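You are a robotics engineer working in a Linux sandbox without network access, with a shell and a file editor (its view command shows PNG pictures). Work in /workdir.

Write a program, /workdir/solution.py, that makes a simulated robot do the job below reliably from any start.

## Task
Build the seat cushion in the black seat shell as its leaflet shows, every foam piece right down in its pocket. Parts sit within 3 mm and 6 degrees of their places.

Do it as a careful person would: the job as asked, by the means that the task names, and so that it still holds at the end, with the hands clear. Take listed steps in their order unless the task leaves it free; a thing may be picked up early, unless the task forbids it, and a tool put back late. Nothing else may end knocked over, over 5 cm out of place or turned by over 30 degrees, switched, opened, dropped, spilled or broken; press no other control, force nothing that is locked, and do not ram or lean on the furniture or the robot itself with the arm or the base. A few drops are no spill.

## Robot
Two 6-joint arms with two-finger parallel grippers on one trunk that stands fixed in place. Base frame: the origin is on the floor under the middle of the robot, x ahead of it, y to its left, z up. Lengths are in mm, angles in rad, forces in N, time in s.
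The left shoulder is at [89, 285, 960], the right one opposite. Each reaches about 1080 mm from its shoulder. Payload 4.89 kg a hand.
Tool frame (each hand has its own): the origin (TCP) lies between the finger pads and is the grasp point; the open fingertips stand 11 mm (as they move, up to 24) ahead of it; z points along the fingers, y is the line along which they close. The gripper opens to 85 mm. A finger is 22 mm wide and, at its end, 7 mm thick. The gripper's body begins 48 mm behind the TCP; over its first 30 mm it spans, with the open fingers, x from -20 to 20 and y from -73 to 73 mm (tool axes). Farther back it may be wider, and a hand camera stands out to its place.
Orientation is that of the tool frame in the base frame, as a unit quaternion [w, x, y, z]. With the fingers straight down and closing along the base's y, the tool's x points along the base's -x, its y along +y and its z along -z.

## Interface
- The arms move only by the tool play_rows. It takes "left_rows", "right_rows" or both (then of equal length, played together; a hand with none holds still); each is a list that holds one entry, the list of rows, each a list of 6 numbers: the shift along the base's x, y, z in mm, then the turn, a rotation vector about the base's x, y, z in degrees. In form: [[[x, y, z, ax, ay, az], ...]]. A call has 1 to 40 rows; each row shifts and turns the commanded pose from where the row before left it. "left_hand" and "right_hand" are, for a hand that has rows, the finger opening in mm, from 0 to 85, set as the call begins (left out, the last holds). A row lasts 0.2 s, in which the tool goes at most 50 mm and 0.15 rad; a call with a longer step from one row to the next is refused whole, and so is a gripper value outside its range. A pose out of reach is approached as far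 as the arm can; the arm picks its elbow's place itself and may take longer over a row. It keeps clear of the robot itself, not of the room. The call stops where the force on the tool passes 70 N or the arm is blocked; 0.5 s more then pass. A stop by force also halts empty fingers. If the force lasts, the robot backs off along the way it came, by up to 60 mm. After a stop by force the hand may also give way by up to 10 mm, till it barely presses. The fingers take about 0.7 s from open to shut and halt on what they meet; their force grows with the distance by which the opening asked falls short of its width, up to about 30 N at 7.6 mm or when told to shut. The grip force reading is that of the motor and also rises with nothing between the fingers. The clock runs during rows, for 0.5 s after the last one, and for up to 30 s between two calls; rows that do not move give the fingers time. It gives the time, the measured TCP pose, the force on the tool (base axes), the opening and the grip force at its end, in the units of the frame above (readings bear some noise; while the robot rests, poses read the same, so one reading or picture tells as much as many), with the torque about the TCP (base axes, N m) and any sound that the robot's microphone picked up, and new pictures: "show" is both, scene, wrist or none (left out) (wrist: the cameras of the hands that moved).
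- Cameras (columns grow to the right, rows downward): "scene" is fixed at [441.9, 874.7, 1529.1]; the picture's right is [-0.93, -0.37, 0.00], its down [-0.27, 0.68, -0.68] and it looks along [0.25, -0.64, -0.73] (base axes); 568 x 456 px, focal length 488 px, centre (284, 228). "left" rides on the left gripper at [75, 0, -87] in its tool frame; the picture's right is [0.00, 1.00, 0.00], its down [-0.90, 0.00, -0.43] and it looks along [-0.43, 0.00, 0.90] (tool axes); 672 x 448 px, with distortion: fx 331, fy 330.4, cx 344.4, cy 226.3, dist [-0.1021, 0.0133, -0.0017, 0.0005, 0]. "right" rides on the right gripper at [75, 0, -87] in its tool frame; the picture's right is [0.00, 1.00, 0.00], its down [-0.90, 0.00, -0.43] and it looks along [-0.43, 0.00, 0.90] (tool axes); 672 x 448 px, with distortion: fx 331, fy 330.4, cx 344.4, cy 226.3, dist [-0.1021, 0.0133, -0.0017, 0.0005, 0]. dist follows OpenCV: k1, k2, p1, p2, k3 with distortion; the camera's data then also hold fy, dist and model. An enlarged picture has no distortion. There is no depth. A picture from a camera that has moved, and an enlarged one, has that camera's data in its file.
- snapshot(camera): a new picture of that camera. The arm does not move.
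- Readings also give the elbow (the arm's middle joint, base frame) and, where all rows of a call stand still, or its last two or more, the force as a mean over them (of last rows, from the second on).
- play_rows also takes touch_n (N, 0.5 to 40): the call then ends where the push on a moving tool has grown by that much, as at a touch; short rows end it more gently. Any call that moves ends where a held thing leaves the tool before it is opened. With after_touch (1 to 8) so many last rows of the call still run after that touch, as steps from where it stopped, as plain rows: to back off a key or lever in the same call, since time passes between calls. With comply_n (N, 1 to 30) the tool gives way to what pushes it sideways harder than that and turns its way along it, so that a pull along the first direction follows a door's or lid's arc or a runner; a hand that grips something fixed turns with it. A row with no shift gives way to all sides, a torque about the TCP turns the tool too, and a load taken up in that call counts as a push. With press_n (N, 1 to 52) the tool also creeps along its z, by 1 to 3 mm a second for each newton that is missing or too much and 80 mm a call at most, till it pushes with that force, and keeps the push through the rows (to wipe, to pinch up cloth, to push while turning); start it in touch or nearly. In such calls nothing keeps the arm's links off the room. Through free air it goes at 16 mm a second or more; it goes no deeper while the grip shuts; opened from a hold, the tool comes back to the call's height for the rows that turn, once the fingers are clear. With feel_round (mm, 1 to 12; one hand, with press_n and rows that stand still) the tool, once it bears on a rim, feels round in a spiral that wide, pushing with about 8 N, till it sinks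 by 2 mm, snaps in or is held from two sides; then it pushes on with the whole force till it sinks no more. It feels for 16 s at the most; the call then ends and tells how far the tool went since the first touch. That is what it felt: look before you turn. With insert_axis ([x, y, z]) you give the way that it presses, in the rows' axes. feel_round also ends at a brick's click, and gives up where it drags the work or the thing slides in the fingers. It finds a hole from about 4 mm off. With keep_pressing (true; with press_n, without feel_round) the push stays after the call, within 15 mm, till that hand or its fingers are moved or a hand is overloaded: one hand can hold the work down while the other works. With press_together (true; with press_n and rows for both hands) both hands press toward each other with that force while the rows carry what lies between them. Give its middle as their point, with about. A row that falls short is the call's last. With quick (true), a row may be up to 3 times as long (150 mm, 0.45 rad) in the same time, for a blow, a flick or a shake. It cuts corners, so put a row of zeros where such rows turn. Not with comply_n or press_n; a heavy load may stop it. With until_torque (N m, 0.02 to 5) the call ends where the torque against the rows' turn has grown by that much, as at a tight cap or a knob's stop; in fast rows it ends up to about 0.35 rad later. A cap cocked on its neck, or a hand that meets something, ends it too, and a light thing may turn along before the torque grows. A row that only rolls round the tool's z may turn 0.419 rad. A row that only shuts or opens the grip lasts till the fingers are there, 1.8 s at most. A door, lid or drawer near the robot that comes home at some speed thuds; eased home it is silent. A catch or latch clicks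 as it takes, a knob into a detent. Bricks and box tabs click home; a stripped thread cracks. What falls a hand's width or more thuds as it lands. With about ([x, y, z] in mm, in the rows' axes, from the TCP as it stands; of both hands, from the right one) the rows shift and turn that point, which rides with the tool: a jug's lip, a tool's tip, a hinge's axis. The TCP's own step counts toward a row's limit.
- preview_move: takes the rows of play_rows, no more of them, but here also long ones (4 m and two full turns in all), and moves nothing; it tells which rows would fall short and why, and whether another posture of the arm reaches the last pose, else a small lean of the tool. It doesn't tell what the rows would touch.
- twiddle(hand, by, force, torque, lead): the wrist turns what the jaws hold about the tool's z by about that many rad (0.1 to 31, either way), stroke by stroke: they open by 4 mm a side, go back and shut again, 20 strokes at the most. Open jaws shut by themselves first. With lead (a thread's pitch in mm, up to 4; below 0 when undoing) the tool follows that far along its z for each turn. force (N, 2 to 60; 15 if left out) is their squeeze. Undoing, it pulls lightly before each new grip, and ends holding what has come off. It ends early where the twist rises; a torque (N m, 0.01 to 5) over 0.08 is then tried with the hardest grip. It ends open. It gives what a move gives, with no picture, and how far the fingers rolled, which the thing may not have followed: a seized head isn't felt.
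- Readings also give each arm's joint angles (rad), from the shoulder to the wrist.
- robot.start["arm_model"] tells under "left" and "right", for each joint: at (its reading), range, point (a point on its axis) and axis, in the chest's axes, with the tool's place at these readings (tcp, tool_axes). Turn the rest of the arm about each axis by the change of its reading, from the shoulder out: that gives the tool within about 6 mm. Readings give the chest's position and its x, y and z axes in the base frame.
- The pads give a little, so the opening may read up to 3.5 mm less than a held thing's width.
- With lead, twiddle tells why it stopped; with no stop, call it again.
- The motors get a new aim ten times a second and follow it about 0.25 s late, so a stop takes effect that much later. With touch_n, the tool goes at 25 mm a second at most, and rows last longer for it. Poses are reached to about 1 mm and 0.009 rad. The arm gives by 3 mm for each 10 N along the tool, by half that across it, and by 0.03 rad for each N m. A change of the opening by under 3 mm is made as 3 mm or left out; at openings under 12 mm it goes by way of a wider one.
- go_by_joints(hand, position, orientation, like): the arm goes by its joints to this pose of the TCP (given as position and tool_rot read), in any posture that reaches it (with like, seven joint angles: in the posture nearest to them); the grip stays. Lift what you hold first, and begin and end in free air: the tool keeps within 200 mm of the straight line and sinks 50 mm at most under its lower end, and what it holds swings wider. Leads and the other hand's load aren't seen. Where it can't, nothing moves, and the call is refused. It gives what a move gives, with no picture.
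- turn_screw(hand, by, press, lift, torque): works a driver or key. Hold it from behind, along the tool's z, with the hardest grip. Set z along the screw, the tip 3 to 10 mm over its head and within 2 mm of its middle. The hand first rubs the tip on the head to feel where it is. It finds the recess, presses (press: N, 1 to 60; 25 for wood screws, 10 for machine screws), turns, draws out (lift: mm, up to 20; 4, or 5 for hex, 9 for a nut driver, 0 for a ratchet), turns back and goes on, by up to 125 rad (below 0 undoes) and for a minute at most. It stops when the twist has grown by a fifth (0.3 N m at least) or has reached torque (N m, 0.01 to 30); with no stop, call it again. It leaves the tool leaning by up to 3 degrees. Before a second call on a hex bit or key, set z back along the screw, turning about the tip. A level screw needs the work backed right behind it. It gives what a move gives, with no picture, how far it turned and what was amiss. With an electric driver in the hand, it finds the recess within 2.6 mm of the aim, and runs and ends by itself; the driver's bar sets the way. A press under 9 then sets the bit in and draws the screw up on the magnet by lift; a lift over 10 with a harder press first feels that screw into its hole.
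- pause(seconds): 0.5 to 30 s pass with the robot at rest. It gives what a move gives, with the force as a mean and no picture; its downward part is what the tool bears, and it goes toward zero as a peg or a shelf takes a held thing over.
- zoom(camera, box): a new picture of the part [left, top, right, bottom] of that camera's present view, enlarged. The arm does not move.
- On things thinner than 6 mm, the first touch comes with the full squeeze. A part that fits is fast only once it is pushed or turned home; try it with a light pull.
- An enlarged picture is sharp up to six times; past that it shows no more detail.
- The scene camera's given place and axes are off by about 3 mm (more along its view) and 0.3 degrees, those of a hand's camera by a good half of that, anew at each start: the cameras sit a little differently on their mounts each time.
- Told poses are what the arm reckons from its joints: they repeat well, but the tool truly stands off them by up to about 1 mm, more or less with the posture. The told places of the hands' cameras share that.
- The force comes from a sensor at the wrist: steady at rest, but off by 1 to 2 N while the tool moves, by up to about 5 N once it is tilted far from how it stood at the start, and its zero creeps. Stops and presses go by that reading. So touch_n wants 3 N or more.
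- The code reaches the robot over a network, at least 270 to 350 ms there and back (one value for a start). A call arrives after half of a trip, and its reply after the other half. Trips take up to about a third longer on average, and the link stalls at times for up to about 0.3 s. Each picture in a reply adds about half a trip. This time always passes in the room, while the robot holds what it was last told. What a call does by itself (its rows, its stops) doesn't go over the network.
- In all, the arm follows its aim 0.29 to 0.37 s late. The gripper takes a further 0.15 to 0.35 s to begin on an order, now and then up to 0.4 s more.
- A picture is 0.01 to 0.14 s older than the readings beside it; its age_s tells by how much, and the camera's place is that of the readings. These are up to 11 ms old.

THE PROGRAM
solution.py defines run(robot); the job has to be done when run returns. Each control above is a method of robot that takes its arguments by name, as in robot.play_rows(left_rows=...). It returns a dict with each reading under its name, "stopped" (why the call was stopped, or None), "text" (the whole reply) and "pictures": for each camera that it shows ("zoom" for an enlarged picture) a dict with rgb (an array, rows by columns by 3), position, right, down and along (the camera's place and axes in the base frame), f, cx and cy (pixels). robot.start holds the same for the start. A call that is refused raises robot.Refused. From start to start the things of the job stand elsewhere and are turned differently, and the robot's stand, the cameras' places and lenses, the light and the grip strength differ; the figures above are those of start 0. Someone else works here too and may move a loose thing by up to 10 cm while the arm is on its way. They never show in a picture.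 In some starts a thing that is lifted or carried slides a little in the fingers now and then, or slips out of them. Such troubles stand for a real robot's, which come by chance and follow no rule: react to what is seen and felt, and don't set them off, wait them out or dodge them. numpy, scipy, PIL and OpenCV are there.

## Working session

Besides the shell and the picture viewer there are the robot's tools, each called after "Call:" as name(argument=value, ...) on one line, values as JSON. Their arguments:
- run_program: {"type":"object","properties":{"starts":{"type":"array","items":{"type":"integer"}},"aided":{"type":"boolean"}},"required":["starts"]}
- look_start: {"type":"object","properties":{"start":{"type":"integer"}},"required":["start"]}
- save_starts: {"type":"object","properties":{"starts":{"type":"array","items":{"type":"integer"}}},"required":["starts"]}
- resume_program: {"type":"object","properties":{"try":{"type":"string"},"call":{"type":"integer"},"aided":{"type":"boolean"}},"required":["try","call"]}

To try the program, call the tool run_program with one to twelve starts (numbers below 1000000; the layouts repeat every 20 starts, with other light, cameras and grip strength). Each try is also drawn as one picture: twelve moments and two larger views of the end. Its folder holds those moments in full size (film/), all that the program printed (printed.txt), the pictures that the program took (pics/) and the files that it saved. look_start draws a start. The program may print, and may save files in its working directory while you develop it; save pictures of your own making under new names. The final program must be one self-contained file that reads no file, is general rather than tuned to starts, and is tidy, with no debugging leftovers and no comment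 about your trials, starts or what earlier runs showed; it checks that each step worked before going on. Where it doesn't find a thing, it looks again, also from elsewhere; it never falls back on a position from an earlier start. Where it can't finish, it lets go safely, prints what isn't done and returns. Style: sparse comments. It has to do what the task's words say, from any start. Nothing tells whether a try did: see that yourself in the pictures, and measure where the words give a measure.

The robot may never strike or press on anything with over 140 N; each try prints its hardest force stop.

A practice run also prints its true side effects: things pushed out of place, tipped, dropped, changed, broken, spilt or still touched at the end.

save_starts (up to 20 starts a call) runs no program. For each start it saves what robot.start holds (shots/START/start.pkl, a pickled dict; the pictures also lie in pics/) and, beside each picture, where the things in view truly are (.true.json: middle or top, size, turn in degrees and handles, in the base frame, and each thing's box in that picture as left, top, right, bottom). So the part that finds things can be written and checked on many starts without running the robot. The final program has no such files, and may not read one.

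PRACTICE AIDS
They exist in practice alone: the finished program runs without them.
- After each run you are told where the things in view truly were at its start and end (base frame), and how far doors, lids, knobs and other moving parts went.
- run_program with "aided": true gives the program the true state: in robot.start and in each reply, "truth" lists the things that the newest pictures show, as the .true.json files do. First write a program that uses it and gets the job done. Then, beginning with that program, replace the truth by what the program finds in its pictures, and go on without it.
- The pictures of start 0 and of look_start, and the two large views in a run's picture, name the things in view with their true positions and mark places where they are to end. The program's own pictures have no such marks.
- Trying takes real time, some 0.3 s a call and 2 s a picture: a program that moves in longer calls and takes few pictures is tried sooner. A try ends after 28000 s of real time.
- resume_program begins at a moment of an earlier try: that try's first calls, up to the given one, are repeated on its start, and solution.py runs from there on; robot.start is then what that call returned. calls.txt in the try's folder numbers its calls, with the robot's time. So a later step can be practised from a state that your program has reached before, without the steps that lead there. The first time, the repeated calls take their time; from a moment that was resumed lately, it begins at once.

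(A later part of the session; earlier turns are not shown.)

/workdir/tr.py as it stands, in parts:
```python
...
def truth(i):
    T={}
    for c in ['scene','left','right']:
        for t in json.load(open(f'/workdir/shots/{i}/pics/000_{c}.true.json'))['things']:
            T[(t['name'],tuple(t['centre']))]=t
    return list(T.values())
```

```bash
cd /workdir && cat src/c_view.py src/d_find.py
```

```text
class View:
    """A picture with its camera, its colours taken relative to the bench's wood."""

    def __init__(self, picture, wood=None):
        self.rgb = cv2.GaussianBlur(picture["rgb"].astype(np.float32), (0, 0), 0.7)
        self.height, self.width = self.rgb.shape[:2]
        self.eye = np.array(picture["position"], float)
        self.axes = np.array([picture[k] for k in ("right", "down", "along")], float)
        self.focal = np.array([picture["f"], picture.get("fy", picture["f"])])
        self.centre = np.array([picture["cx"], picture["cy"]]) - 0.5
        self.dist = np.array(picture.get("dist", np.zeros(5)), float)
        self.open = np.ones(self.rgb.shape[:2], np.uint8)
        self.masks = {}
        soft = cv2.GaussianBlur(self.rgb, (0, 0), 0.7) + 3
        chroma = np.log(soft[..., ::2] / soft[..., 1:2])
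        self.wood = self.wood_colour(soft, chroma, wood)
        self.chroma = chroma - np.log(self.wood[::2] / self.wood[1])
        self.light = soft[..., 1] / self.wood[1]

    @staticmethod
    def wood_colour(soft, chroma, hint):
        soft, chroma = soft[::3, ::3].reshape(-1, 3), chroma[::3, ::3].reshape(-1, 2)
        middle = np.array(WOOD if hint is None else np.log(hint[::2] / hint[1]))
        for radius in (0.17, 0.12, 0.09) if hint is None else (0.09,):
            near = (np.linalg.norm(chroma - middle, axis=1) < radius) & (soft[:, 1] > 45)
            if near.sum() < 200:
                return np.exp([middle[0], 0, middle[1]]) * 100
            middle = np.median(chroma[near], axis=0)
        return np.exp([middle[0], 0, middle[1]]) * np.median(soft[near, 1])

    def flat(self, points):
        local = (np.asarray(points, float) - self.eye) @ self.axes.T
        return local[..., :2] / np.maximum(local[..., 2:], 1e-3)

    def project(self, points):
        xy = self.flat(points)
        k1, k2, p1, p2, k3 = self.dist
        x, y = xy[..., 0], xy[..., 1]
        r2 = np.minimum(x * x + y * y, 2.5)
        g = 1 + r2 * (k1 + r2 * (k2 + r2 * k3))
        skew = np.stack([2 * p1 * x * y + p2 * (r2 + 2 * x * x), 2 * p2 * x * y + p1 * (r2 + 2 * y * y)], -1)
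        bent = xy * g[..., None] + np.clip(skew, -0.05, 0.05)
        return np.clip(bent * self.focal + self.centre, -5000, 5000)

    def ground(self, pixel, z):
        xy = (np.array(pixel, float) - self.centre) / self.focal
        x, y = cv2.undistortPoints(xy.reshape(1, 1, 2), np.eye(3), self.dist)[0, 0]
        ray = np.array([x, y, 1.0]) @ self.axes
        return self.eye + ray * (z - self.eye[2]) / min(ray[2], -0.02)

    def scale(self, point):
        """Pixels to the mm at that point."""
        return self.focal[0] / max((point - self.eye) @ self.axes[2], 20.0)

    @staticmethod
    def sample(image, pixels):
        pixels = np.asarray(pixels, np.float32)
        if pixels.ndim == 2:
            return View.sample(image, pixels[None])[0]
        return cv2.remap(image, pixels[..., 0], pixels[..., 1], cv2.INTER_LINEAR)

    def mask(self, colour):
        """How much each pixel looks like that colour, from 0 to 1."""
        if colour not in self.masks:
            hue, tolerance, darkest, lightest = COLOURS[colour]
            hue = np.array(hue, np.float32)
            vivid = np.clip(self.chroma @ hue / (hue @ hue + 1e-9), 0.85, 1.5) if hue @ hue > 0.3 else 1.0
            off = np.hypot(self.chroma[..., 0] - vivid * hue[0], self.chroma[..., 1] - vivid * hue[1])
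            m = np.clip(0.5 + (tolerance - off) / 0.12, 0, 1)
            if colour == "black":
                m = np.maximum(m, self.light < 0.17)
            m = m * np.clip(0.5 + np.minimum(self.light - darkest, lightest - self.light) / 0.14, 0, 1)
            self.masks[colour] = m.astype(np.float32)
        return self.masks[colour]

    def paint(self, shapes, grow=0):
        """The pixels covered by these (boxes, pose) pairs."""
        image = np.zeros((self.height, self.width), np.uint8)
        for boxes, T in shapes:
            for box in boxes:
                rim = apply(T, box_outline(self, box, T))
                if ((rim - self.eye) @ self.axes[2]).min() > 5:
                    cv2.fillPoly(image, [np.round(self.project(subdivide(rim, 10.0)[0]) * 8).astype(np.int32)], 1, shift=3)
        return cv2.dilate(image, np.ones((2 * grow + 1,) * 2, np.uint8)) if grow else image

    def hide(self, shapes, grow=3):
        self.open = self.open & (1 - self.paint(shapes, grow))

    def visible(self, pixels, allowed=None):
        allowed = self.open if allowed is None else allowed
        u, v = np.round(pixels).astype(int).T
        inside = (u > 2) & (v > 2) & (u < self.width - 3) & (v < self.height - 3)
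        return inside & (allowed[v.clip(0, self.height - 1), u.clip(0, self.width - 1)] > 0)


def box_outline(view, box, T):
    """The polygon, in the body's frame, along which the box's outline is seen."""
    points = box.corners(box.radius)
    if box.radius:
        ray = apply(inverse(T), view.eye) - points
        far = np.linalg.norm(ray, axis=1, keepdims=True)
        ray /= far
        u = np.cross(ray, [0.36, 0.48, 0.8])
        u /= np.linalg.norm(u, axis=1, keepdims=True)
        angles = np.linspace(0, 2 * np.pi, 28 if box.radius > 3 else 8, endpoint=False)[:, None, None]
        lift = np.minimum(box.radius / far, 0.9)
        ring = np.sqrt(1 - lift ** 2) * (np.cos(angles) * u + np.sin(angles) * np.cross(ray, u)) + lift * ray
        points = (points + box.radius * ring).reshape(-1, 3)
    flat = np.clip(view.flat(apply(T, points)), -50, 50).astype(np.float32)
    return points[cv2.convexHull(flat, returnPoints=False)[:, 0]]


def subdivide(polygon, step):
    """Evenly spaced points (and the corners, for coarse steps) on a polygon, with its direction there."""
    closed = np.vstack([polygon, polygon[:1]])
    sides = np.diff(closed, axis=0)
    lengths = np.linalg.norm(sides, axis=1) + 1e-9
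    ends = np.concatenate([[0], np.cumsum(lengths)])
    at = np.arange(step / 2, ends[-1], step)
    if step >= 10:
        at = np.sort(np.concatenate([at, ends[:-1]]))
    k = np.clip(np.searchsorted(ends, at, "right") - 1, 0, len(sides) - 1)
    along = sides[k] / lengths[k, None]
    return closed[k] + along * (at - ends[k])[:, None], along


def outline(view, boxes, T, step):
    """Points of the body's outline in its own frame, their pixels and the outward normals there."""
    rims = [box_outline(view, box, T) for box in boxes]
    flats = [view.flat(apply(T, rim)) for rim in rims]
    points, along = [], []
    for i, rim in enumerate(rims):
        p, a = subdivide(rim, step)
        xy = view.flat(apply(T, p))
        keep = np.ones(len(p), bool)
        for other in flats[:i] + flats[i + 1:]:
            side = np.roll(other, -1, 0) - other
            side /= np.linalg.norm(side, axis=1, keepdims=True) + 1e-12
            rel = xy[:, None] - other
            keep &= (side[:, 0] * rel[..., 1] - side[:, 1] * rel[..., 0]).min(1) < -0.15 / view.focal[0]
        points.append(p[keep])
        along.append(a[keep])
    return with_normals(view, T, np.vstack(points), np.vstack(along))


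def with_normals(view, T, points, along):
    pixels = view.project(apply(T, points))
    tangent = view.project(apply(T, points + 0.5 * along)) - pixels
    tangent /= np.linalg.norm(tangent, axis=1, keepdims=True) + 1e-9
    return points, pixels, np.stack([tangent[:, 1], -tangent[:, 0]], 1)


def peak(score, offsets):
    """Where each row is highest, to a fraction of a step, and how high."""
    rows = np.arange(len(score))
    k = score[:, 1:-1].argmax(1) + 1
    a, b, c = score[rows, k - 1], score[rows, k], score[rows, k + 1]
    fraction = np.clip(0.5 * (c - a) / np.maximum(2 * b - a - c, 1e-6), -0.5, 0.5)
    return offsets[k] + fraction * (offsets[1] - offsets[0]), k


def outline_edges(view, body, T, reach, allowed):
    """For outline points: (point, found pixel, normal, weight), searched within reach mm."""
    scale = view.scale(T[:3, 3])
    points, pixels, normals = outline(view, body.boxes, T, float(np.clip(3.5 / scale, body.step, 9.0)))
    seen = view.visible(pixels, allowed)
    points, pixels, normals = points[seen], pixels[seen], normals[seen]
    if not len(points):
        return points, pixels, normals, np.zeros(0)
    span = max(reach * scale, 2.0)
    offsets = np.arange(-np.ceil(span) - 4, np.ceil(span) + 4.1, 0.5)
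    probes = pixels[:, None] + offsets[:, None] * normals[:, None]
    rgb, inside = view.sample(view.rgb, probes), view.sample(view.mask(body.colour), probes)
    outside = view.sample(view.mask("wood"), probes) if body in (SHELL, LEAFLET) else 1 - inside
    inner = (inside[:, 1:-15] + inside[:, 4:-12]) / 2
    outer = (outside[:, 15:-1] + outside[:, 12:-4]) / 2
    slope = np.linalg.norm(rgb[:, 9:-7] - rgb[:, 7:-9], axis=2)
    offsets, step = offsets[8:-8], inner * outer
    gate = np.minimum(1, 2 * cv2.dilate(step, np.ones((1, 3))))
    at, k = peak(slope * gate * np.exp(-0.3 * (offsets / span) ** 2), offsets)
    found = pixels + at[:, None] * normals
    rows = np.arange(len(k))
    weight = (step[rows, k] > 0.3) * np.clip(slope[rows, k] / 5 - 0.3, 0, 1) * view.visible(found, allowed)
    return points, found, normals, weight


def rib_lines(view, T, reach, allowed):
    """The same for the middles of the shell's ribs, which are lighter than their flanks."""
    seen = view.visible(view.project(apply(T, RIB_POINTS)), allowed)
    points, along = RIB_POINTS[seen], RIB_ALONG[seen]
    if len(points) < 4:
        return points[:0], np.zeros((0, 2)), np.zeros((0, 2)), np.zeros(0)
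    across = np.cross(along, UP)
    offsets = np.arange(-np.ceil(reach) - 3, np.ceil(reach) + 3.1, 0.25)
    strip = points[:, None] + offsets[:, None] * across[:, None]
    level = np.log(view.rgb.mean(2) + 8)
    profile = np.mean([view.sample(level, view.project(apply(T, strip + d * along[:, None])))
                       for d in np.linspace(-2.5, 2.5, 7)], axis=0)
    rise = profile[:, 7:-17] - profile[:, 1:-23]
    fall = profile[:, 17:-7] - profile[:, 23:-1]
    score = np.sqrt(np.maximum(rise, 0) * np.maximum(fall, 0))
    at, k = peak(score, offsets[12:-12])
    middles = points + at[:, None] * across
    dark = np.ones(len(points), bool)
    for d in (-3, 0, 3):
        pixels = view.project(apply(T, middles + d * across))
        dark &= (view.sample(view.mask("black"), pixels) > 0.5) & view.visible(pixels, allowed)
    normals = with_normals(view, T, points, along)[2]
    weight = dark * np.clip(score[np.arange(len(k)), k] / 0.08 - 0.3, 0, 1) * 0.6
    return points, view.project(apply(T, middles)), normals, weight


@dataclass
class Fit:
    T: np.ndarray
    share: float        # of the outline in view that lies on edges
    count: int
    spread: np.ndarray  # standard errors along and about the body's axes


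def fit(views, body, guess, sigma, reaches=(8, 5, 3, 2, 1.5), hidden=(), squash=1.0, home=None):
    """Moves the body from the guess till its outline lies on the pictures' edges.

    sigma says how far it may stray from home (the guess, if not given) along and about its axes.
    """
    sigma = np.array(sigma, float) * np.repeat([1, np.pi / 180], 3)
    free = np.flatnonzero(sigma)
    home = guess if home is None else home
    pivot = np.array([0, 0, body.grip])
    S = np.diag([1, squash, 1, 1])

    def place(x):
        D = np.eye(4)
        D[:3, :3] = cv2.Rodrigues(x[3:])[0]
        D[:3, 3] = x[:3] + pivot - D[:3, :3] @ pivot
        return home @ D

    start = inverse(home) @ guess
    x = np.concatenate([apply(start, pivot) - pivot, Rotation.from_matrix(start[:3, :3]).as_rotvec()])
    allowed = [v.open & (1 - v.paint(hidden, 2)) if len(hidden) else v.open for v in views]
    spread = np.full(6, np.inf)
    for reach in reaches:
        T = place(x) @ S
        groups = [(v, *outline_edges(v, body, T, reach, a)) for v, a in zip(views, allowed)]
        if body is SHELL and reach <= 3:
            groups += [(v, *rib_lines(v, T, reach, a)) for v, a in zip(views, allowed) if v.scale(T[:3, 3]) > 0.9]
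        weight = np.concatenate([g[4] for g in groups])
        if weight.sum() < 6:
            return Fit(place(x), 0.0, 0, spread)
        pixel = np.concatenate([np.full(len(g[4]), g[0].scale(T[:3, 3])) for g in groups])

        def errors(x):
            T = place(x) @ S
            return np.concatenate([((v.project(apply(T, p)) - q) * n).sum(1) for v, p, q, n, _ in groups])

        e = errors(x)
        nudges = np.diag(np.repeat([0.05, 0.001], 3))[free]
        J = np.stack([(errors(x + d) - e) / d.sum() for d in nudges], 1)
        soft = np.maximum(0.7, 0.3 * reach * pixel)
        move = np.zeros(len(free))
        for _ in range(4):
            w = weight / (1 + ((e + J @ move) / soft) ** 2) ** 2 / EDGE_NOISE ** 2
            H = J.T @ (J * w[:, None]) + np.diag(sigma[free] ** -2)
            move = -np.linalg.solve(H, J.T @ (w * e) + x[free] / sigma[free] ** 2)
        x[free] += move
        spread = np.zeros(6)
        spread[free] = np.sqrt(np.diag(np.linalg.inv(H)))
    good = (weight > 0.15) & (np.abs(e + J @ move) < np.maximum(1.0, 0.6 * pixel))
    return Fit(place(x), float(good.mean()), int(good.sum()), spread * np.repeat([1, 180 / np.pi], 3))


def plan_map(views, evidence, z, cell):
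    """The views' evidence laid out on the level plane at z, over the room ahead of the robot."""
    xs, ys = np.arange(150, 1250, cell), np.arange(-650, 950, cell)
    grid = np.stack([*np.meshgrid(xs, ys), np.full((len(ys), len(xs)), z)], -1)
    total, count = np.zeros((2, len(ys), len(xs)), np.float32)
    for view, image in zip(views, evidence):
        pixels = view.project(grid)
        total += view.sample(image * view.open, pixels)
        count += view.sample(view.open.astype(np.float32), pixels)
    return total / np.sqrt(np.maximum(count, 1)), xs, ys


def find_shell(views, levels):
    """The shell's rough pose from its dark patch on the bench, and how well that matches."""
    cell, half = 6.0, 35
    evidence = [v.mask("black") - v.mask("wood") for v in views]
    span = np.arange(-half, half + 1) * cell
    patch = np.stack([*np.meshgrid(span, span), np.full((len(span),) * 2, 3.0)], -1)
    templates = {}
    for yaw in range(0, 360, 5):
        off = np.min([box.distance(apply(pose(yaw=-yaw), patch)) for box in SHELL.boxes[:2]], axis=0)
        inside, ring = (off < 0) * np.where(off > -25, 1, 0.3), (off > 0) & (off < 25)
        templates[yaw] = (inside / inside.sum() - ring / ring.sum()).astype(np.float32) / 2
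    best = (-1, None)
    for z in levels:
        plan, xs, ys = plan_map(views, evidence, z + 10, cell)
        for yaw, template in templates.items():
            _, score, _, (u, v) = cv2.minMaxLoc(cv2.matchTemplate(plan, template, cv2.TM_CCORR))
            if score > best[0]:
                best = (score, pose((xs[u + half], ys[v + half], z), yaw))
    return best[1], best[0]


def find_leaflet(views, shell):
    """The pose of the leaflet's sheet, which stands behind the shell, or None."""
    edge = [(y, 0) for y in np.linspace(-195, 195, 14)]
    inner = [(y, 9) for y, _ in edge] + [(s * 203, h) for s in (-1, 1) for h in np.linspace(15, 280, 9)]
    outer = [(y, -12) for y, _ in edge] + [(s * 222, h) for s in (-1, 1) for h in np.linspace(15, 280, 9)]
    inner, outer = (np.array([(0, y, h) for y, h in p]) for p in (inner, outer))
    whites = [cv2.blur(v.mask("white"), (3, 3)) * v.open for v in views]
    best = (0.0, shifted(pose(shell[:3, 3]), [280, 0, 0]))
    for span, cell, turns in ((np.array([220, 300]), 10, range(-20, 21, 4)), (np.array([15, 15]), 3, range(-3, 4))):
        around = best[1]
        xs, ys = (np.arange(-s, s + 1, cell) for s in span)
        spots = np.stack(np.meshgrid(xs, ys, 0), -1).reshape(-1, 3) + around[:3, 3]
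        for turn in turns:
            T = pose(yaw=yaw_of(around) + turn, pitch=LEAFLET_LEAN)
            score = 0
            for view, white in zip(views, whites):
                a, b = (view.project(spots[:, None] + apply(T, p)) for p in (inner, outer))
                seen = view.sample(view.open, b)
                score = score + (seen * view.sample(white, a) * (1 - view.sample(white, b))).mean(1)
            if score.max() > best[0]:
                best = (score.max(), shifted(T, spots[score.argmax()]))
    return best[1] if best[0] > 0.7 else None


def cover(view, body, T):
    """Of the body's patch in the picture: the share in view, and of that the shares of its colour and of wood."""
    points, pixels, normals = outline(view, body.boxes, T, 7.0)
    middle = view.project(apply(T, [0, 0, 0.45 * body.height]))
    pixels = np.vstack([middle + k * (pixels - middle) for k in (0.2, 0.45, 0.65, 0.82)])
    seen = view.visible(pixels)
    if not seen.any():
        return 0.0, 0.0, 0.0
    return (seen.mean(), *(float(view.sample(view.mask(c), pixels[seen]).mean()) for c in (body.colour, "wood")))


def match(view, evidence, body, seed, attitudes, radius):
    """Tries the body in each attitude round a pixel; gives (contrast along the outline, pose), best first."""
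    found = []
    for A in attitudes:
        middle = apply(A, [0, 0, 0.45 * body.height])
        T = shifted(A, view.ground(seed, middle[2]) - middle)
        scale = view.scale(T[:3, 3])
        _, pixels, normals = outline(view, body.boxes, T, 8.0)
        span = np.linspace(-radius, radius, 2 * int(radius / 3) + 1) * scale
        shifts = np.stack(np.meshgrid(span, span), -1).reshape(-1, 1, 2)
        step = max(3.5 * scale, 2.0) * normals
        score = (view.sample(evidence, shifts + pixels - step) - view.sample(evidence, shifts + pixels + step)).mean(1)
        k = score.argmax()
        found.append((score[k], shifted(A, view.ground(seed + shifts[k, 0], middle[2]) - middle)))
    return sorted(found, key=lambda f: -f[0])


def patches(view, body, left, level, near, within):
    """Middles of the thickest patches in the picture left, each of which the caller may rub out."""
    for _ in range(14):
        depth = cv2.distanceTransform(np.pad((left > 0.5).astype(np.uint8), 1), cv2.DIST_L2, 3)[1:-1, 1:-1]
        tops = np.argwhere((depth == cv2.dilate(depth, np.ones((7, 7)))) & (depth >= 3))
        for v, u in tops[np.argsort(-depth[tuple(tops.T)])][:300]:
            spot = view.ground((u, v), level + body.height / 2)
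            if np.hypot(*(spot - near)[:2]) < within and 6 < depth[v, u] / view.scale(spot) < 50:
                yield np.array([u, v], float)
                cv2.circle(left, (int(u), int(v)), int(depth[v, u] * 1.3 + 2), 0, -1)
                break
        else:
            return


def find_standing(view, body, level, near, within, known=()):
    """Poses of the parts of this kind that stand upright on the bench in this picture."""
    evidence = view.mask(body.colour) * view.open
    left = evidence * (1 - view.paint(known, 4))
    yaws = np.arange(0, 360 / body.turns, 12 if body is GUIDE else 15)
    attitudes = [pose((0, 0, level), yaw) for yaw in yaws]
    found = []
    for seed in patches(view, body, left, level, near, within):
        score, T = match(view, evidence, body, seed, attitudes, 48 if body is GUIDE else 21)[0]
        if score < 0.4:
            continue
        result = fit([view], body, T, (20, 20, 1.5, 0, 0, 20), reaches=(10, 7, 5, 3, 2))
        seen, filled, _ = cover(view, body, result.T)
        if result.share > 0.66 and seen > 0.7 and filled > 0.85 and all(gap(result.T, F) > 22 for F in found):
            found.append(result.T)
            left *= 1 - view.paint([(body.boxes, result.T)], 3)
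    return found
```

```bash
cd /workdir && cat src/e_arm.py exp1.py lib.py tr.py dev.py grid.py
```

```text
def tool(position, yaw=0.0, tilt=0.0):
    """A hand's aim: its camera lies behind the heading yaw, and tilt swings the fingers ahead."""
    return np.array([*position, yaw, tilt], float)


def frame(aim):
    return pose(aim[:3], aim[3], 180 - aim[4])


def raised(aim, by):
    return aim + [0, 0, by, 0, 0]


def at_height(aim, z):
    return raised(aim, z - aim[2])


def aim_of(T):
    """The aim nearest to a tool frame whose fingers close along a level line."""
    yaw = yaw_of(T)
    z = pose(yaw=-yaw)[:3, :3] @ T[:3, 2]
    return tool(T[:3, 3], yaw, np.degrees(np.arctan2(z[0], -z[2])))


def fingertip(width):
    return 23.5 - 57 * (0.996 - np.sqrt(1 - ((width / 2 - 5) / 57) ** 2))


def gripper(width):
    """The hand as boxes in the tool frame."""
    tip, inner = fingertip(width), width / 2
    boxes = [slab((-20, 20), (-71, 71), (-48, -105)), slab((-55, 38), (-40, 40), (-87, -150)),
             slab((40, 98), (-15, 15), (-87, -125))]
    for s in (-1, 1):
        boxes += [slab((-11, 11), (s * inner, s * (inner + 7)), (tip, tip - 39)),
                  slab((-8, 8), (s * inner, s * (inner + 14)), (tip - 6, tip - 42)),
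                  slab((-15, 15), (s * (inner - 1), s * (inner + 22)), (tip - 40, -50)),
                  slab((-15, 15), (s * inner, s * (inner + 34)), (tip - 46, -50))]
    return boxes


def reaches(hand, aim):
    """Whether the arm gets there with its elbow still bent and its wrist within range."""
    side = 1 if hand == "left" else -1
    z = frame(aim)[:3, 2]
    wrist = aim[:3] - 242 * z - [60, side * 420, 960]
    far = np.hypot(*wrist[:2])
    if far < 200:
        return False
    heading = np.arctan2(wrist[1], wrist[0]) + side * np.arcsin(134 / far)
    ahead = np.array([np.cos(heading), np.sin(heading), 0])
    link = np.cross(z, np.cross(UP, ahead))
    if np.linalg.norm(link) < 0.5:
        return False
    joint = wrist - 100 * link / np.linalg.norm(link)
    return 150 < np.hypot(joint @ ahead, joint[2]) < 803 and abs(aim[3] - np.degrees(heading)) < 160


class Hand:
    def __init__(self, robot, name):
        self.robot, self.name = robot, name
        self.read(robot.start)
        self.goal = self.T.copy()
        self.aim = aim_of(self.T)

    def read(self, reply):
        w, x, y, z = reply[self.name + "_tool_rot"]
        self.T = np.eye(4)
        self.T[:3, :3] = Rotation.from_quat([x, y, z, w]).as_matrix()
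        self.T[:3, 3] = reply[self.name + "_position"]
        self.width = reply[self.name + "_width"]
        self.force = np.array(reply[self.name + "_wrist_force"])
        self.reply = reply

    def play(self, rows, width, **options):
        if width is not None:
            options[self.name + "_hand"] = float(np.clip(width, 0, 85))
        reply = self.robot.play_rows(**{self.name + "_rows": [rows]}, **options)
        self.read(reply)
        return reply["stopped"]

    def go(self, *aims, width=None, step=45.0, touch=None, still=0, look=False):
        """Straight from aim to aim. Returns why it stopped short, or None."""
        rows, stations = [], []
        aim, goal = self.aim, self.goal
        for end in aims:
            way = end - aim
            count = int(np.ceil(max(np.linalg.norm(way[:3]) / step, np.hypot(*way[3:]) / 7.5, 1)))
            for k in range(1, count + 1):
                stations.append(aim + way * k / count)
                T = frame(stations[-1])
                turn = Rotation.from_matrix(T[:3, :3] @ goal[:3, :3].T).as_rotvec(degrees=True)
                rows.append([*(T[:3, 3] - goal[:3, 3]).tolist(), *turn.tolist()])
                goal = T
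            aim = end
        for _ in range(still or (2 if look else 0 if rows else 1)):
            rows.append([0.0] * 6)
            stations.append(aim)
        options = {"touch_n": touch} if touch else {}
        for first in range(0, len(rows), 40):
            if look and first + 40 >= len(rows):
                options["show"] = "wrist"
            stopped = self.play(rows[first:first + 40], width, **options)
            self.aim = stations[:first + 40][-1]
            self.goal = frame(self.aim)
            if stopped or np.linalg.norm(self.T[:3, 3] - self.aim[:3]) > 6:
                self.resync(stations[first:first + 40])
                return stopped or "fell short"
        return None

    def resync(self, stations):
        """After a stop, the commanded pose is where the tool got to."""
        self.goal = self.T.copy()
        self.aim = aim_of(self.T)
        near = min(stations, key=lambda s: np.linalg.norm(s[:3] - self.aim[:3]))
        self.aim[3] = near[3] + wrap(self.aim[3] - near[3])

    def toward(self, aim):
        """What to command so that the tool, which stands a little off its command, comes to aim."""
        off = aim_of(self.T) - self.aim
        off[3] = wrap(off[3])
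        return aim - off

    def picture(self):
        pictures = self.reply.get("pictures") or {}
        if self.name not in pictures or self.reply["stopped"]:
            pictures = self.robot.snapshot(camera=self.name)["pictures"]
        self.reply = dict(self.reply, pictures=None)
        return pictures[self.name]

    def view(self, wood=None):
        view = View(self.picture(), wood)
        view.hide([(gripper(self.width), self.T)])
        return view


LOG=open('log.txt','w')
def log(*a): print(*a,file=LOG,flush=True)
np.set_printoptions(precision=2,suppress=True,linewidth=200)
def vec(T):
    return np.r_[T[:3,3],Rotation.from_matrix(T[:3,:3]).as_rotvec(degrees=True)]
def run(robot):
    H=Hand(robot,'left'); R=Hand(robot,'right'); R.go(tool((420,-560,1060)))
    KIND={'yellow':YELLOW,'blue':BLUE,'green':GREEN,'grey':GUIDE,'orange':POMMEL,'black':SHELL}
    TT=[(KIND[t['name'].split()[0]],pose([*t['centre'][:2],740],t['yaw']+(90 if 'hip' in t['name'] else 0))) for t in robot.start['truth']]
    S=[T for b,T in TT if b is SHELL][0]
    H.go(tool(S[:3,3]+[0,0,200]),look=True); v=H.view(); wood=v.wood
    F=fit([v],SHELL,S,[5,5,4,.3,.3,3]); S=F.T; bench=S[2,3]; log('shell',vec(S),F.share,F.count)
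    offs=[(0,0),(1,0),(2,0),(3,0),(-1,0),(-2,0),(-3,0),(0,1),(0,2),(0,3),(0,-1),(0,-2),(0,-3)]
    offs2=[(0,0),(1,0),(-1,0),(0,1),(0,-1),(2,0),(-2,0),(0,2),(0,-2)]
    for kind,slot,O,sq in ((YELLOW,STEPS[0][1][1],offs,6),(GUIDE,STEPS[3][0][1],offs2,6),(POMMEL,STEPS[4][0][1],offs2,6)):
        T=min([T for b,T in TT if b is kind],key=lambda T:gap(T,pose((300,300,0)))); T[2,3]=bench
        yaw=wrap(yaw_of(T),360/kind.turns); T=pose(T[:3,3],yaw); w=kind.thickness+18
        H.go(at_height(H.aim,930),tool(T[:3,3]+[0,0,190],yaw),width=w)
        H.go(tool(T[:3,3]+[0,0,135],yaw),look=True); F=fit([H.view(wood)],kind,T,[5,5,0,0,0,5]); T=F.T; log(kind.name,vec(T),F.share)
        H.go(tool(T[:3,3]+[0,0,kind.grip],yaw_of(T)),step=10,look=True); v=H.view(wood)
        F=fit([v],kind,T,[5,5,0,0,0,5]); T=F.T; log('low',vec(T),F.share); F2=fit([v],kind,T,[5,5,5,1,5,5]); log('free',vec(inverse(T)@F2.T),F2.spread)
        H.go(width=kind.thickness-sq,still=4); log('w',H.width,H.reply['left_gripper_force'],H.reply['stopped'])
        G0=inverse(H.T)@T
        H.go(raised(H.aim,120),look=True); v=H.view(wood)
        for s in (1,.95,.9,.85,.8,H.width/kind.thickness):
            F=fit([v],kind,H.T@G0,[2,2,.3,.5,.5,2],squash=s); log('  sq',round(s,3),vec(inverse(H.T@G0)@F.T),round(F.share,2))
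        G=G0
        for o in O:
            tgt=S@slot; tgt=tgt@pose(yaw=wrap(yaw_of(tgt),360/kind.turns)-yaw_of(tgt))
            if o==(0,0): H.go(at_height(aim_of(tgt@inverse(G)),H.aim[2]))
            H.go(aim_of(shifted(tgt,[0,0,17])@inverse(G)),step=15,look=True); v=H.view(wood); s=H.width/kind.thickness
            F=fit([v],kind,H.T@G,[3,2,1,.5,2,2],squash=s); F2=fit([v],kind,H.T@G,[5,3,5,.5,8,2],squash=s)
            G=inverse(H.T)@F.T
            FS=fit([v],SHELL,S,[3,3,2,.25,.25,2],hidden=[(kind.boxes,F.T)])
            log(o,'inhand',vec(inverse(G0)@G),round(F.share,2),'free',vec(inverse(F.T)@F2.T)[[0,2,4]],'shell',vec(inverse(S)@FS.T),round(FS.share,2),FS.count)
            tgt=FS.T@slot; tgt=pose(tgt[:3,3],wrap(yaw_of(tgt),360/kind.turns)); a=aim_of(tgt@pose((*o,0))@inverse(G)); c=H.toward(a)
            H.go(raised(c,15)); e1=aim_of(H.T)-a
            st=H.go(raised(c,-4),step=2,touch=6); e2=aim_of(H.T)-a
            tr=min([t for t in H.reply['truth'] if kind.name.split()[-1] in t['name']],key=lambda t:np.hypot(*(t['centre'][:2]-tgt[:2,3])),default=None) if 'truth' in H.reply else None
            log('     ->',e1[:2],e2,H.force,bool(st),tr and (tr['centre'],tr['tilt']))
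            H.go(raised(c,18),step=8)
        H.go(raised(a,15)-[*(tgt[:3,:3]@[*o,0])[:2],0,0,0]); H.go(raised(H.aim,-19),step=2,touch=6); H.go(width=kind.thickness+8,still=3); H.go(raised(H.aim,70),look=True)
        v=H.view(wood); FS=fit([v],SHELL,S,[3,3,2,.25,.25,2],hidden=[(kind.boxes,tgt)]); F=fit([v],kind,tgt,[3,3,5,5,5,3]); log('seated',vec(inverse(FS.T@slot)@F.T),F.share,F.spread)
import glob
exec(''.join(open(f).read() for f in sorted(glob.glob('/workdir/src/*.py'))))
import json,re
from PIL import Image
def load(path):
    d=json.load(open(path[:-4]+'.json')); d['rgb']=np.array(Image.open(path).convert('RGB')); return d
KIND={'yellow':YELLOW,'blue':BLUE,'green':GREEN,'grey':GUIDE,'orange':POMMEL,'black':SHELL}
def true_things(i):
    from tr import truth
    out=[]
    for t in truth(i%20):
        b=KIND[t['name'].split()[0]]; out.append((b,pose([*t['centre'][:2],740],t['yaw']+(90 if b is GUIDE else 0))))
    return out
def draw(v,items,k=1,gain=1.5):
    im=cv2.resize(np.clip(v.rgb*gain,0,255).astype(np.uint8),None,fx=k,fy=k,interpolation=cv2.INTER_CUBIC)
    for b,T,*c in items:
        for p in outline(v,b.boxes,T,3.)[1]: cv2.circle(im,tuple(np.round((p+.5)*k-.5).astype(int).tolist()),0 if k<2 else 1,c[0] if c else (255,0,255),-1)
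    return im
np.set_printoptions(precision=2,suppress=True,linewidth=200)
import json, numpy as np
def truth(i):
    T={}
    for c in ['scene','left','right']:
        for t in json.load(open(f'/workdir/shots/{i}/pics/000_{c}.true.json'))['things']:
            T[(t['name'],tuple(t['centre']))]=t
    return list(T.values())
import json, numpy as np, cv2
from PIL import Image
def load(path):
    d=json.load(open(path[:-4]+'.json')); d['rgb']=np.array(Image.open(path).convert('RGB')); return d
def proj(c,P):
    P=np.asarray(P,float)-np.array(c['position']); z=P@np.array(c['along']); x=P@np.array(c['right'])/z; y=P@np.array(c['down'])/z
    if 'dist' in c:
        k1,k2,p1,p2,k3=c['dist']; r2=x*x+y*y; g=1+r2*(k1+r2*(k2+r2*k3))
        x,y=x*g+2*p1*x*y+p2*(r2+2*x*x),y*g+p1*(r2+2*y*y)+2*p2*x*y
    return np.stack([c['f']*x+c['cx'],c.get('fy',c['f'])*y+c['cy']],-1)
def rect(c,ctr,yaw,z,xs,ys,off=0.5):
    a=np.radians(yaw); X,Y=np.meshgrid(xs,ys)
    P=np.stack([ctr[0]+X*np.cos(a)-Y*np.sin(a),ctr[1]+X*np.sin(a)+Y*np.cos(a),X*0+z],-1)
    uv=(proj(c,P)-off).astype(np.float32); return cv2.remap(c['rgb'],uv[...,0],uv[...,1],cv2.INTER_CUBIC)
import sys, numpy as np
from PIL import Image
out=sys.argv[1]; n=int(sys.argv[2]); ims=[Image.open(f).convert('RGB') for f in sys.argv[3:]]
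w=max(i.width for i in ims); h=max(i.height for i in ims)
G=Image.new('RGB',(w*n,h*((len(ims)+n-1)//n)))
for k,i in enumerate(ims): G.paste(i,(w*(k%n),h*(k//n)))
G.save(out)
```

View /workdir/start0/pics/000_scene.png

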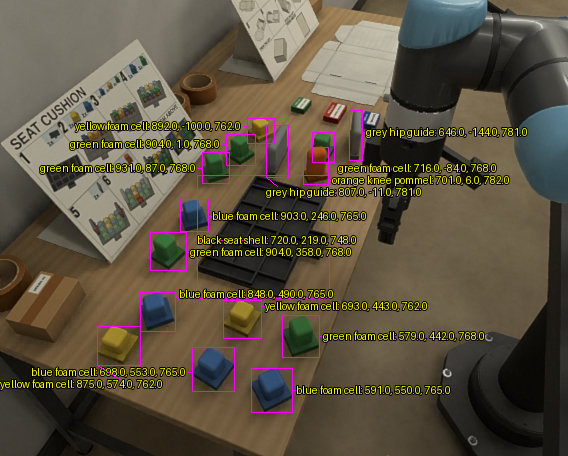

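```bash
cd /workdir && ls runs runs/* | head -80; cat tfind.py; python -c "
from tr import truth
for t in truth(0): print(t)
"; cat runs/007*/calls.txt | head -20
```

```text
runs:
002_start1
003_start18
004_start18
005_start18
006_start19
006_start3
006_start6
007_start18

runs/002_start1:
pics

runs/003_start18:
calls.txt
film
film.png
pics
printed.txt
solution.py

runs/004_start18:
calls.txt
film
film.png
pics
printed.txt
solution.py

runs/005_start18:
calls.txt
film
film.png
pics
printed.txt
solution.py

runs/006_start19:
calls.txt
film
film.png
pics
printed.txt
solution.py

runs/006_start3:
calls.txt
film
film.png
pics
printed.txt
solution.py

runs/006_start6:
calls.txt
film
film.png
pics
printed.txt
solution.py

runs/007_start18:
calls.txt
film
film.png
log.txt
pics
printed.txt
solution.py
from lib import *
import pickle,time,sys
for i in range(20):
    s=pickle.load(open(f'shots/{i}/start.pkl','rb')); TT=true_things(i); S0=[T for b,T in TT if b is SHELL][0]
    class R: start=s
    V=[View(s['pictures']['scene'])]+[Hand(R,h).view() for h in HANDS]
    t=time.time(); S,sc=find_shell(V,range(680,801,30)); t1=time.time(); L=find_leaflet(V,S0); t2=time.time()
    seen=set(); bad=[]; err=[]
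    for v in V:
        for b in KINDS:
            for T in find_standing(v,b,740,S0[:3,3],650):
                d,k=min((gap(T,U),k) for k,(c,U) in enumerate(TT) if c is b)
                if d<12: seen.add(k); err.append((d,abs(wrap(yaw_of(T)-yaw_of(TT[k][1]),360/b.turns))))
                else: bad.append((b.name,T[:2,3].round(),round(d)))
    print(i,'shell',(S-S0)[:3,3].round(),wrap(yaw_of(S)-yaw_of(S0)).round(),round(sc,2),'leaf',None if L is None else ((L-S0)[:2,3],yaw_of(L).round()),'n',len(seen),len(err),np.max(err,0).round(1),bad,f'{t1-t:.1f} {t2-t1:.1f} {time.time()-t2:.1f}')
{'name': 'black seat shell', 'centre': [720.0, 219.0, 748.0], 'size': [302.0, 224.0, 17.0], 'yaw': -90.0, 'tilt': 0, 'foot_top_z': [740.0, 757.0], 'box': [370, 228, 568, 349]}
{'name': 'green foam cell', 'centre': [579.0, 442.0, 768.0], 'size': [52.0, 52.0, 56.0], 'yaw': 43.0, 'tilt': 0, 'foot_top_z': [740.0, 796.0], 'box': [601, 188, 661, 240]}
{'name': 'blue foam cell', 'centre': [698.0, 553.0, 765.0], 'size': [52.0, 52.0, 50.0], 'yaw': 170.0, 'tilt': 0, 'foot_top_z': [740.0, 790.0], 'box': [634, 260, 688, 301]}
{'name': 'green foam cell', 'centre': [904.0, 1.0, 768.0], 'size': [52.0, 52.0, 56.0], 'yaw': -21.0, 'tilt': 0, 'foot_top_z': [740.0, 796.0], 'box': [315, 372, 350, 404]}
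{'name': 'green foam cell', 'centre': [904.0, 358.0, 768.0], 'size': [52.0, 52.0, 56.0], 'yaw': -102.0, 'tilt': 0, 'foot_top_z': [740.0, 796.0]}
{'name': 'green foam cell', 'centre': [716.0, -84.0, 768.0], 'size': [52.0, 52.0, 56.0], 'yaw': 178.0, 'tilt': 0, 'foot_top_z': [740.0, 796.0], 'box': [257, 276, 294, 321]}
{'name': 'yellow foam cell', 'centre': [693.0, 443.0, 762.0], 'size': [52.0, 52.0, 44.0], 'yaw': 85.0, 'tilt': 0, 'foot_top_z': [740.0, 784.0], 'box': [579, 259, 628, 299]}
{'name': 'blue foam cell', 'centre': [903.0, 246.0, 765.0], 'size': [52.0, 52.0, 50.0], 'yaw': 42.0, 'tilt': 0, 'foot_top_z': [740.0, 790.0], 'box': [443, 355, 484, 398]}
{'name': 'green foam cell', 'centre': [931.0, 87.0, 768.0], 'size': [52.0, 52.0, 56.0], 'yaw': -134.0, 'tilt': 0, 'foot_top_z': [740.0, 796.0], 'box': [359, 369, 397, 413]}
{'name': 'blue foam cell', 'centre': [591.0, 550.0, 765.0], 'size': [52.0, 52.0, 50.0], 'yaw': -41.0, 'tilt': 0, 'foot_top_z': [740.0, 790.0], 'box': [659, 196, 707, 244]}
{'name': 'yellow foam cell', 'centre': [892.0, -100.0, 762.0], 'size': [52.0, 52.0, 44.0], 'yaw': 150.0, 'tilt': 0, 'foot_top_z': [740.0, 784.0], 'box': [258, 353, 292, 393]}
{'name': 'yellow foam cell', 'centre': [875.0, 574.0, 762.0], 'size': [52.0, 52.0, 44.0], 'yaw': 1.0, 'tilt': 0, 'foot_top_z': [740.0, 784.0], 'box': [612, 339, 651, 371]}
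{'name': 'blue foam cell', 'centre': [848.0, 490.0, 765.0], 'size': [52.0, 52.0, 50.0], 'yaw': -135.0, 'tilt': 0, 'foot_top_z': [740.0, 790.0], 'box': [573, 327, 620, 371]}
{'name': 'grey hip guide', 'centre': [646.0, -144.0, 781.0], 'size': [24.0, 110.0, 82.0], 'yaw': -164.0, 'tilt': 0, 'foot_top_z': [740.0, 822.0], 'box': [180, 236, 269, 289]}
{'name': 'grey hip guide', 'centre': [807.0, -11.0, 781.0], 'size': [24.0, 110.0, 82.0], 'yaw': -176.0, 'tilt': 0, 'foot_top_z': [740.0, 822.0], 'box': [287, 326, 356, 375]}
{'name': 'orange knee pommel', 'centre': [701.0, 6.0, 782.0], 'size': [52.0, 36.0, 85.0], 'yaw': 41.0, 'tilt': 0, 'foot_top_z': [740.0, 825.0], 'box': [313, 266, 352, 327]}
1 3.5 s play_rows
2 6.5 s play_rows
3 9.1 s play_rows
4 10.9 s play_rows
5 14.5 s play_rows
6 17.3 s play_rows
7 19.3 s play_rows
8 21.3 s play_rows
9 24.1 s play_rows
10 25.7 s play_rows
11 28.8 s play_rows
12 30.4 s play_rows
13 32.0 s play_rows
14 33.5 s play_rows
15 36.5 s play_rows
16 38.1 s play_rows
17 39.7 s play_rows
18 41.2 s play_rows
19 44.5 s play_rows
20 46.0 s play_rows
```

```bash
cd /workdir && ls runs/007_start18/pics | head -20; cat runs/007_start18/log.txt | cut -c1-200 | head -30; P=runs/007_start18/pics; python grid.py view/g.png 2 $(ls $P/*left.png | sed -n '2p;3p;4p;5p;6p;19p')
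```

```text
000_left.json
000_left.png
000_right.json
000_right.png
000_scene.json
000_scene.png
002_left.json
002_left.png
005_left.json
005_left.png
006_left.json
006_left.png
009_left.json
009_left.png
012_left.json
012_left.png
017_left.json
017_left.png
022_left.json
022_left.png
shell [579.88 260.15 740.48   0.33  -0.04 -90.18] 0.9742388758782201 416
yellow cell [686.6  462.2  740.48   0.     0.    20.2 ] 0.9
low [686.62 461.74 740.48   0.     0.    20.53] 0.87248322147651
free [ 0.58  0.08 -1.16  0.25 -0.18 -0.08] [0.33 0.14 0.19 0.26 0.52 0.22]
w 32.4 4.0 None
  sq 1 [ 0.26  2.   -0.49  0.16 -0.56 -0.34] 0.69
  sq 0.95 [ 0.26 -1.98 -0.54 -0.12 -0.64 -0.42] 0.77
  sq 0.9 [ 0.29 -0.68 -0.62  0.13 -0.65 -0.51] 1.0
  sq 0.85 [ 0.24  0.53 -0.52  0.08 -0.62 -0.59] 0.73
  sq 0.8 [ 0.27  1.85 -0.5   0.08 -0.61 -0.55] 0.68
  sq 0.9 [ 0.29 -0.68 -0.62  0.13 -0.65 -0.51] 1.0
(0, 0) inhand [-0.37 -0.18 -0.12  0.04 -1.53 -0.46] 1.0 free [ 0.1   0.7  -1.74] shell [ 0.01  0.14 -0.87 -0.04  0.03  0.01] 0.93 208
     -> [0.18 0.48] [ 0.18  0.38 -0.17 -0.15  0.06] [-0.7 -0.7  0.1] True ([658.0, 290.0, 769.0], 0)
(1, 0) inhand [-0.19 -0.6   1.47 -0.02 -1.17 -0.56] 1.0 free [ 0.08  0.82 -1.94] shell [ 0.11  0.39 -1.03 -0.01  0.05 -0.  ] 0.95 215
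     -> [-0.69 -0.67] [ 0.41 -0.47 -1.8  -0.24  0.16] [-1.3 -0.6  4.2] False ([659.0, 289.0, 768.0], 0)
(2, 0) inhand [-1.2  -0.49  3.72 -0.02 -0.45 -0.41] 1.0 free [ 0.12  1.41 -3.48] shell [ 0.03  0.3  -0.97 -0.04  0.06 -0.01] 0.97 218
     -> [-0.58 -0.34] [ 0.02 -0.04 -1.29 -0.2   0.01] [-1.1 -0.7  1.6] True ([659.0, 289.0, 768.0], 0)
(3, 0) inhand [-2.45 -0.25  5.22 -0.02  0.56 -0.37] 1.0 free [ 0.1   0.83 -2.22] shell [-0.1   0.55 -0.86 -0.03  0.04  0.02] 0.95 212
     -> [0.   0.54] [-1.9   0.54  5.55 -0.18 -0.43] [-3.3 -1.7  0.2] True ([658.0, 290.0, 773.0], 1)
(-1, 0) inhand [-2.9  -0.39  5.67  0.03  0.49 -0.37] 1.0 free [ 0.06  0.4  -1.11] shell [-0.13  0.61 -0.68 -0.05  0.06  0.01] 0.97 209
     -> [-0.05 -0.77] [ 0.55 -0.17  0.44  0.06  0.33] [-0.2  0.3  2. ] True ([658.0, 289.0, 768.0], 0)
(-2, 0) inhand [-2.53 -0.25  5.34  0.03 -0.87 -0.54] 1.0 free [ 0.09  0.43 -1.22] shell [-0.06  0.53 -1.01 -0.03  0.06  0.  ] 0.94 201
     -> [-0.21 -0.07] [ 0.09  0.03  0.5  -0.11  0.43] [ 0.1 -0.4  1. ] True ([657.0, 289.0, 767.0], 0)
(-3, 0) inhand [-1.28 -0.31  5.03  0.18 -1.88 -0.58] 1.0 free [ 0.04  0.14 -0.45] shell [ 0.09  0.08 -0.93 -0.04  0.06  0.1 ] 0.96 209
     -> [ 0.49 -0.61] [ 1.79 -0.11  6.27 -0.26  0.07] [ 1.9 -0.6  0. ] True ([657.0, 289.0, 774.0], 3)
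(0, 1) inhand [-1.7  -0.49  6.34  0.21 -0.08 -0.41] 1.0 free [-0.03 -0.12  0.43] shell [ 0.23 -0.16 -0.73 -0.07  0.04  0.05] 0.97 214
     -> [ 0.06 -0.26] [-0.44 -0.26  1.45 -0.02 -0.01] [ 0.2 -0.3  0.7] True ([657.0, 290.0, 768.0], 0)
(0, 2) inhand [-1.21 -0.25  5.85  0.26 -1.17 -0.53] 1.0 free [ 0.05  0.28 -0.78] shell [-0.02 -0.04 -0.93 -0.06  0.06  0.08] 0.96 205
     -> [-0.57 -0.47] [-0.57 -0.37  0.87 -0.18  0.5 ] [-0.6 -0.6  1.5] True ([657.0, 291.0, 768.0], 0)
(0, 3) inhand [-1.15 -0.5   6.05  0.16 -1.9  -0.35] 1.0 free [ 0.09  0.55 -1.44] shell [ 0.15  0.01 -0.76 -0.03  0.05  0.09] 0.97 209
```

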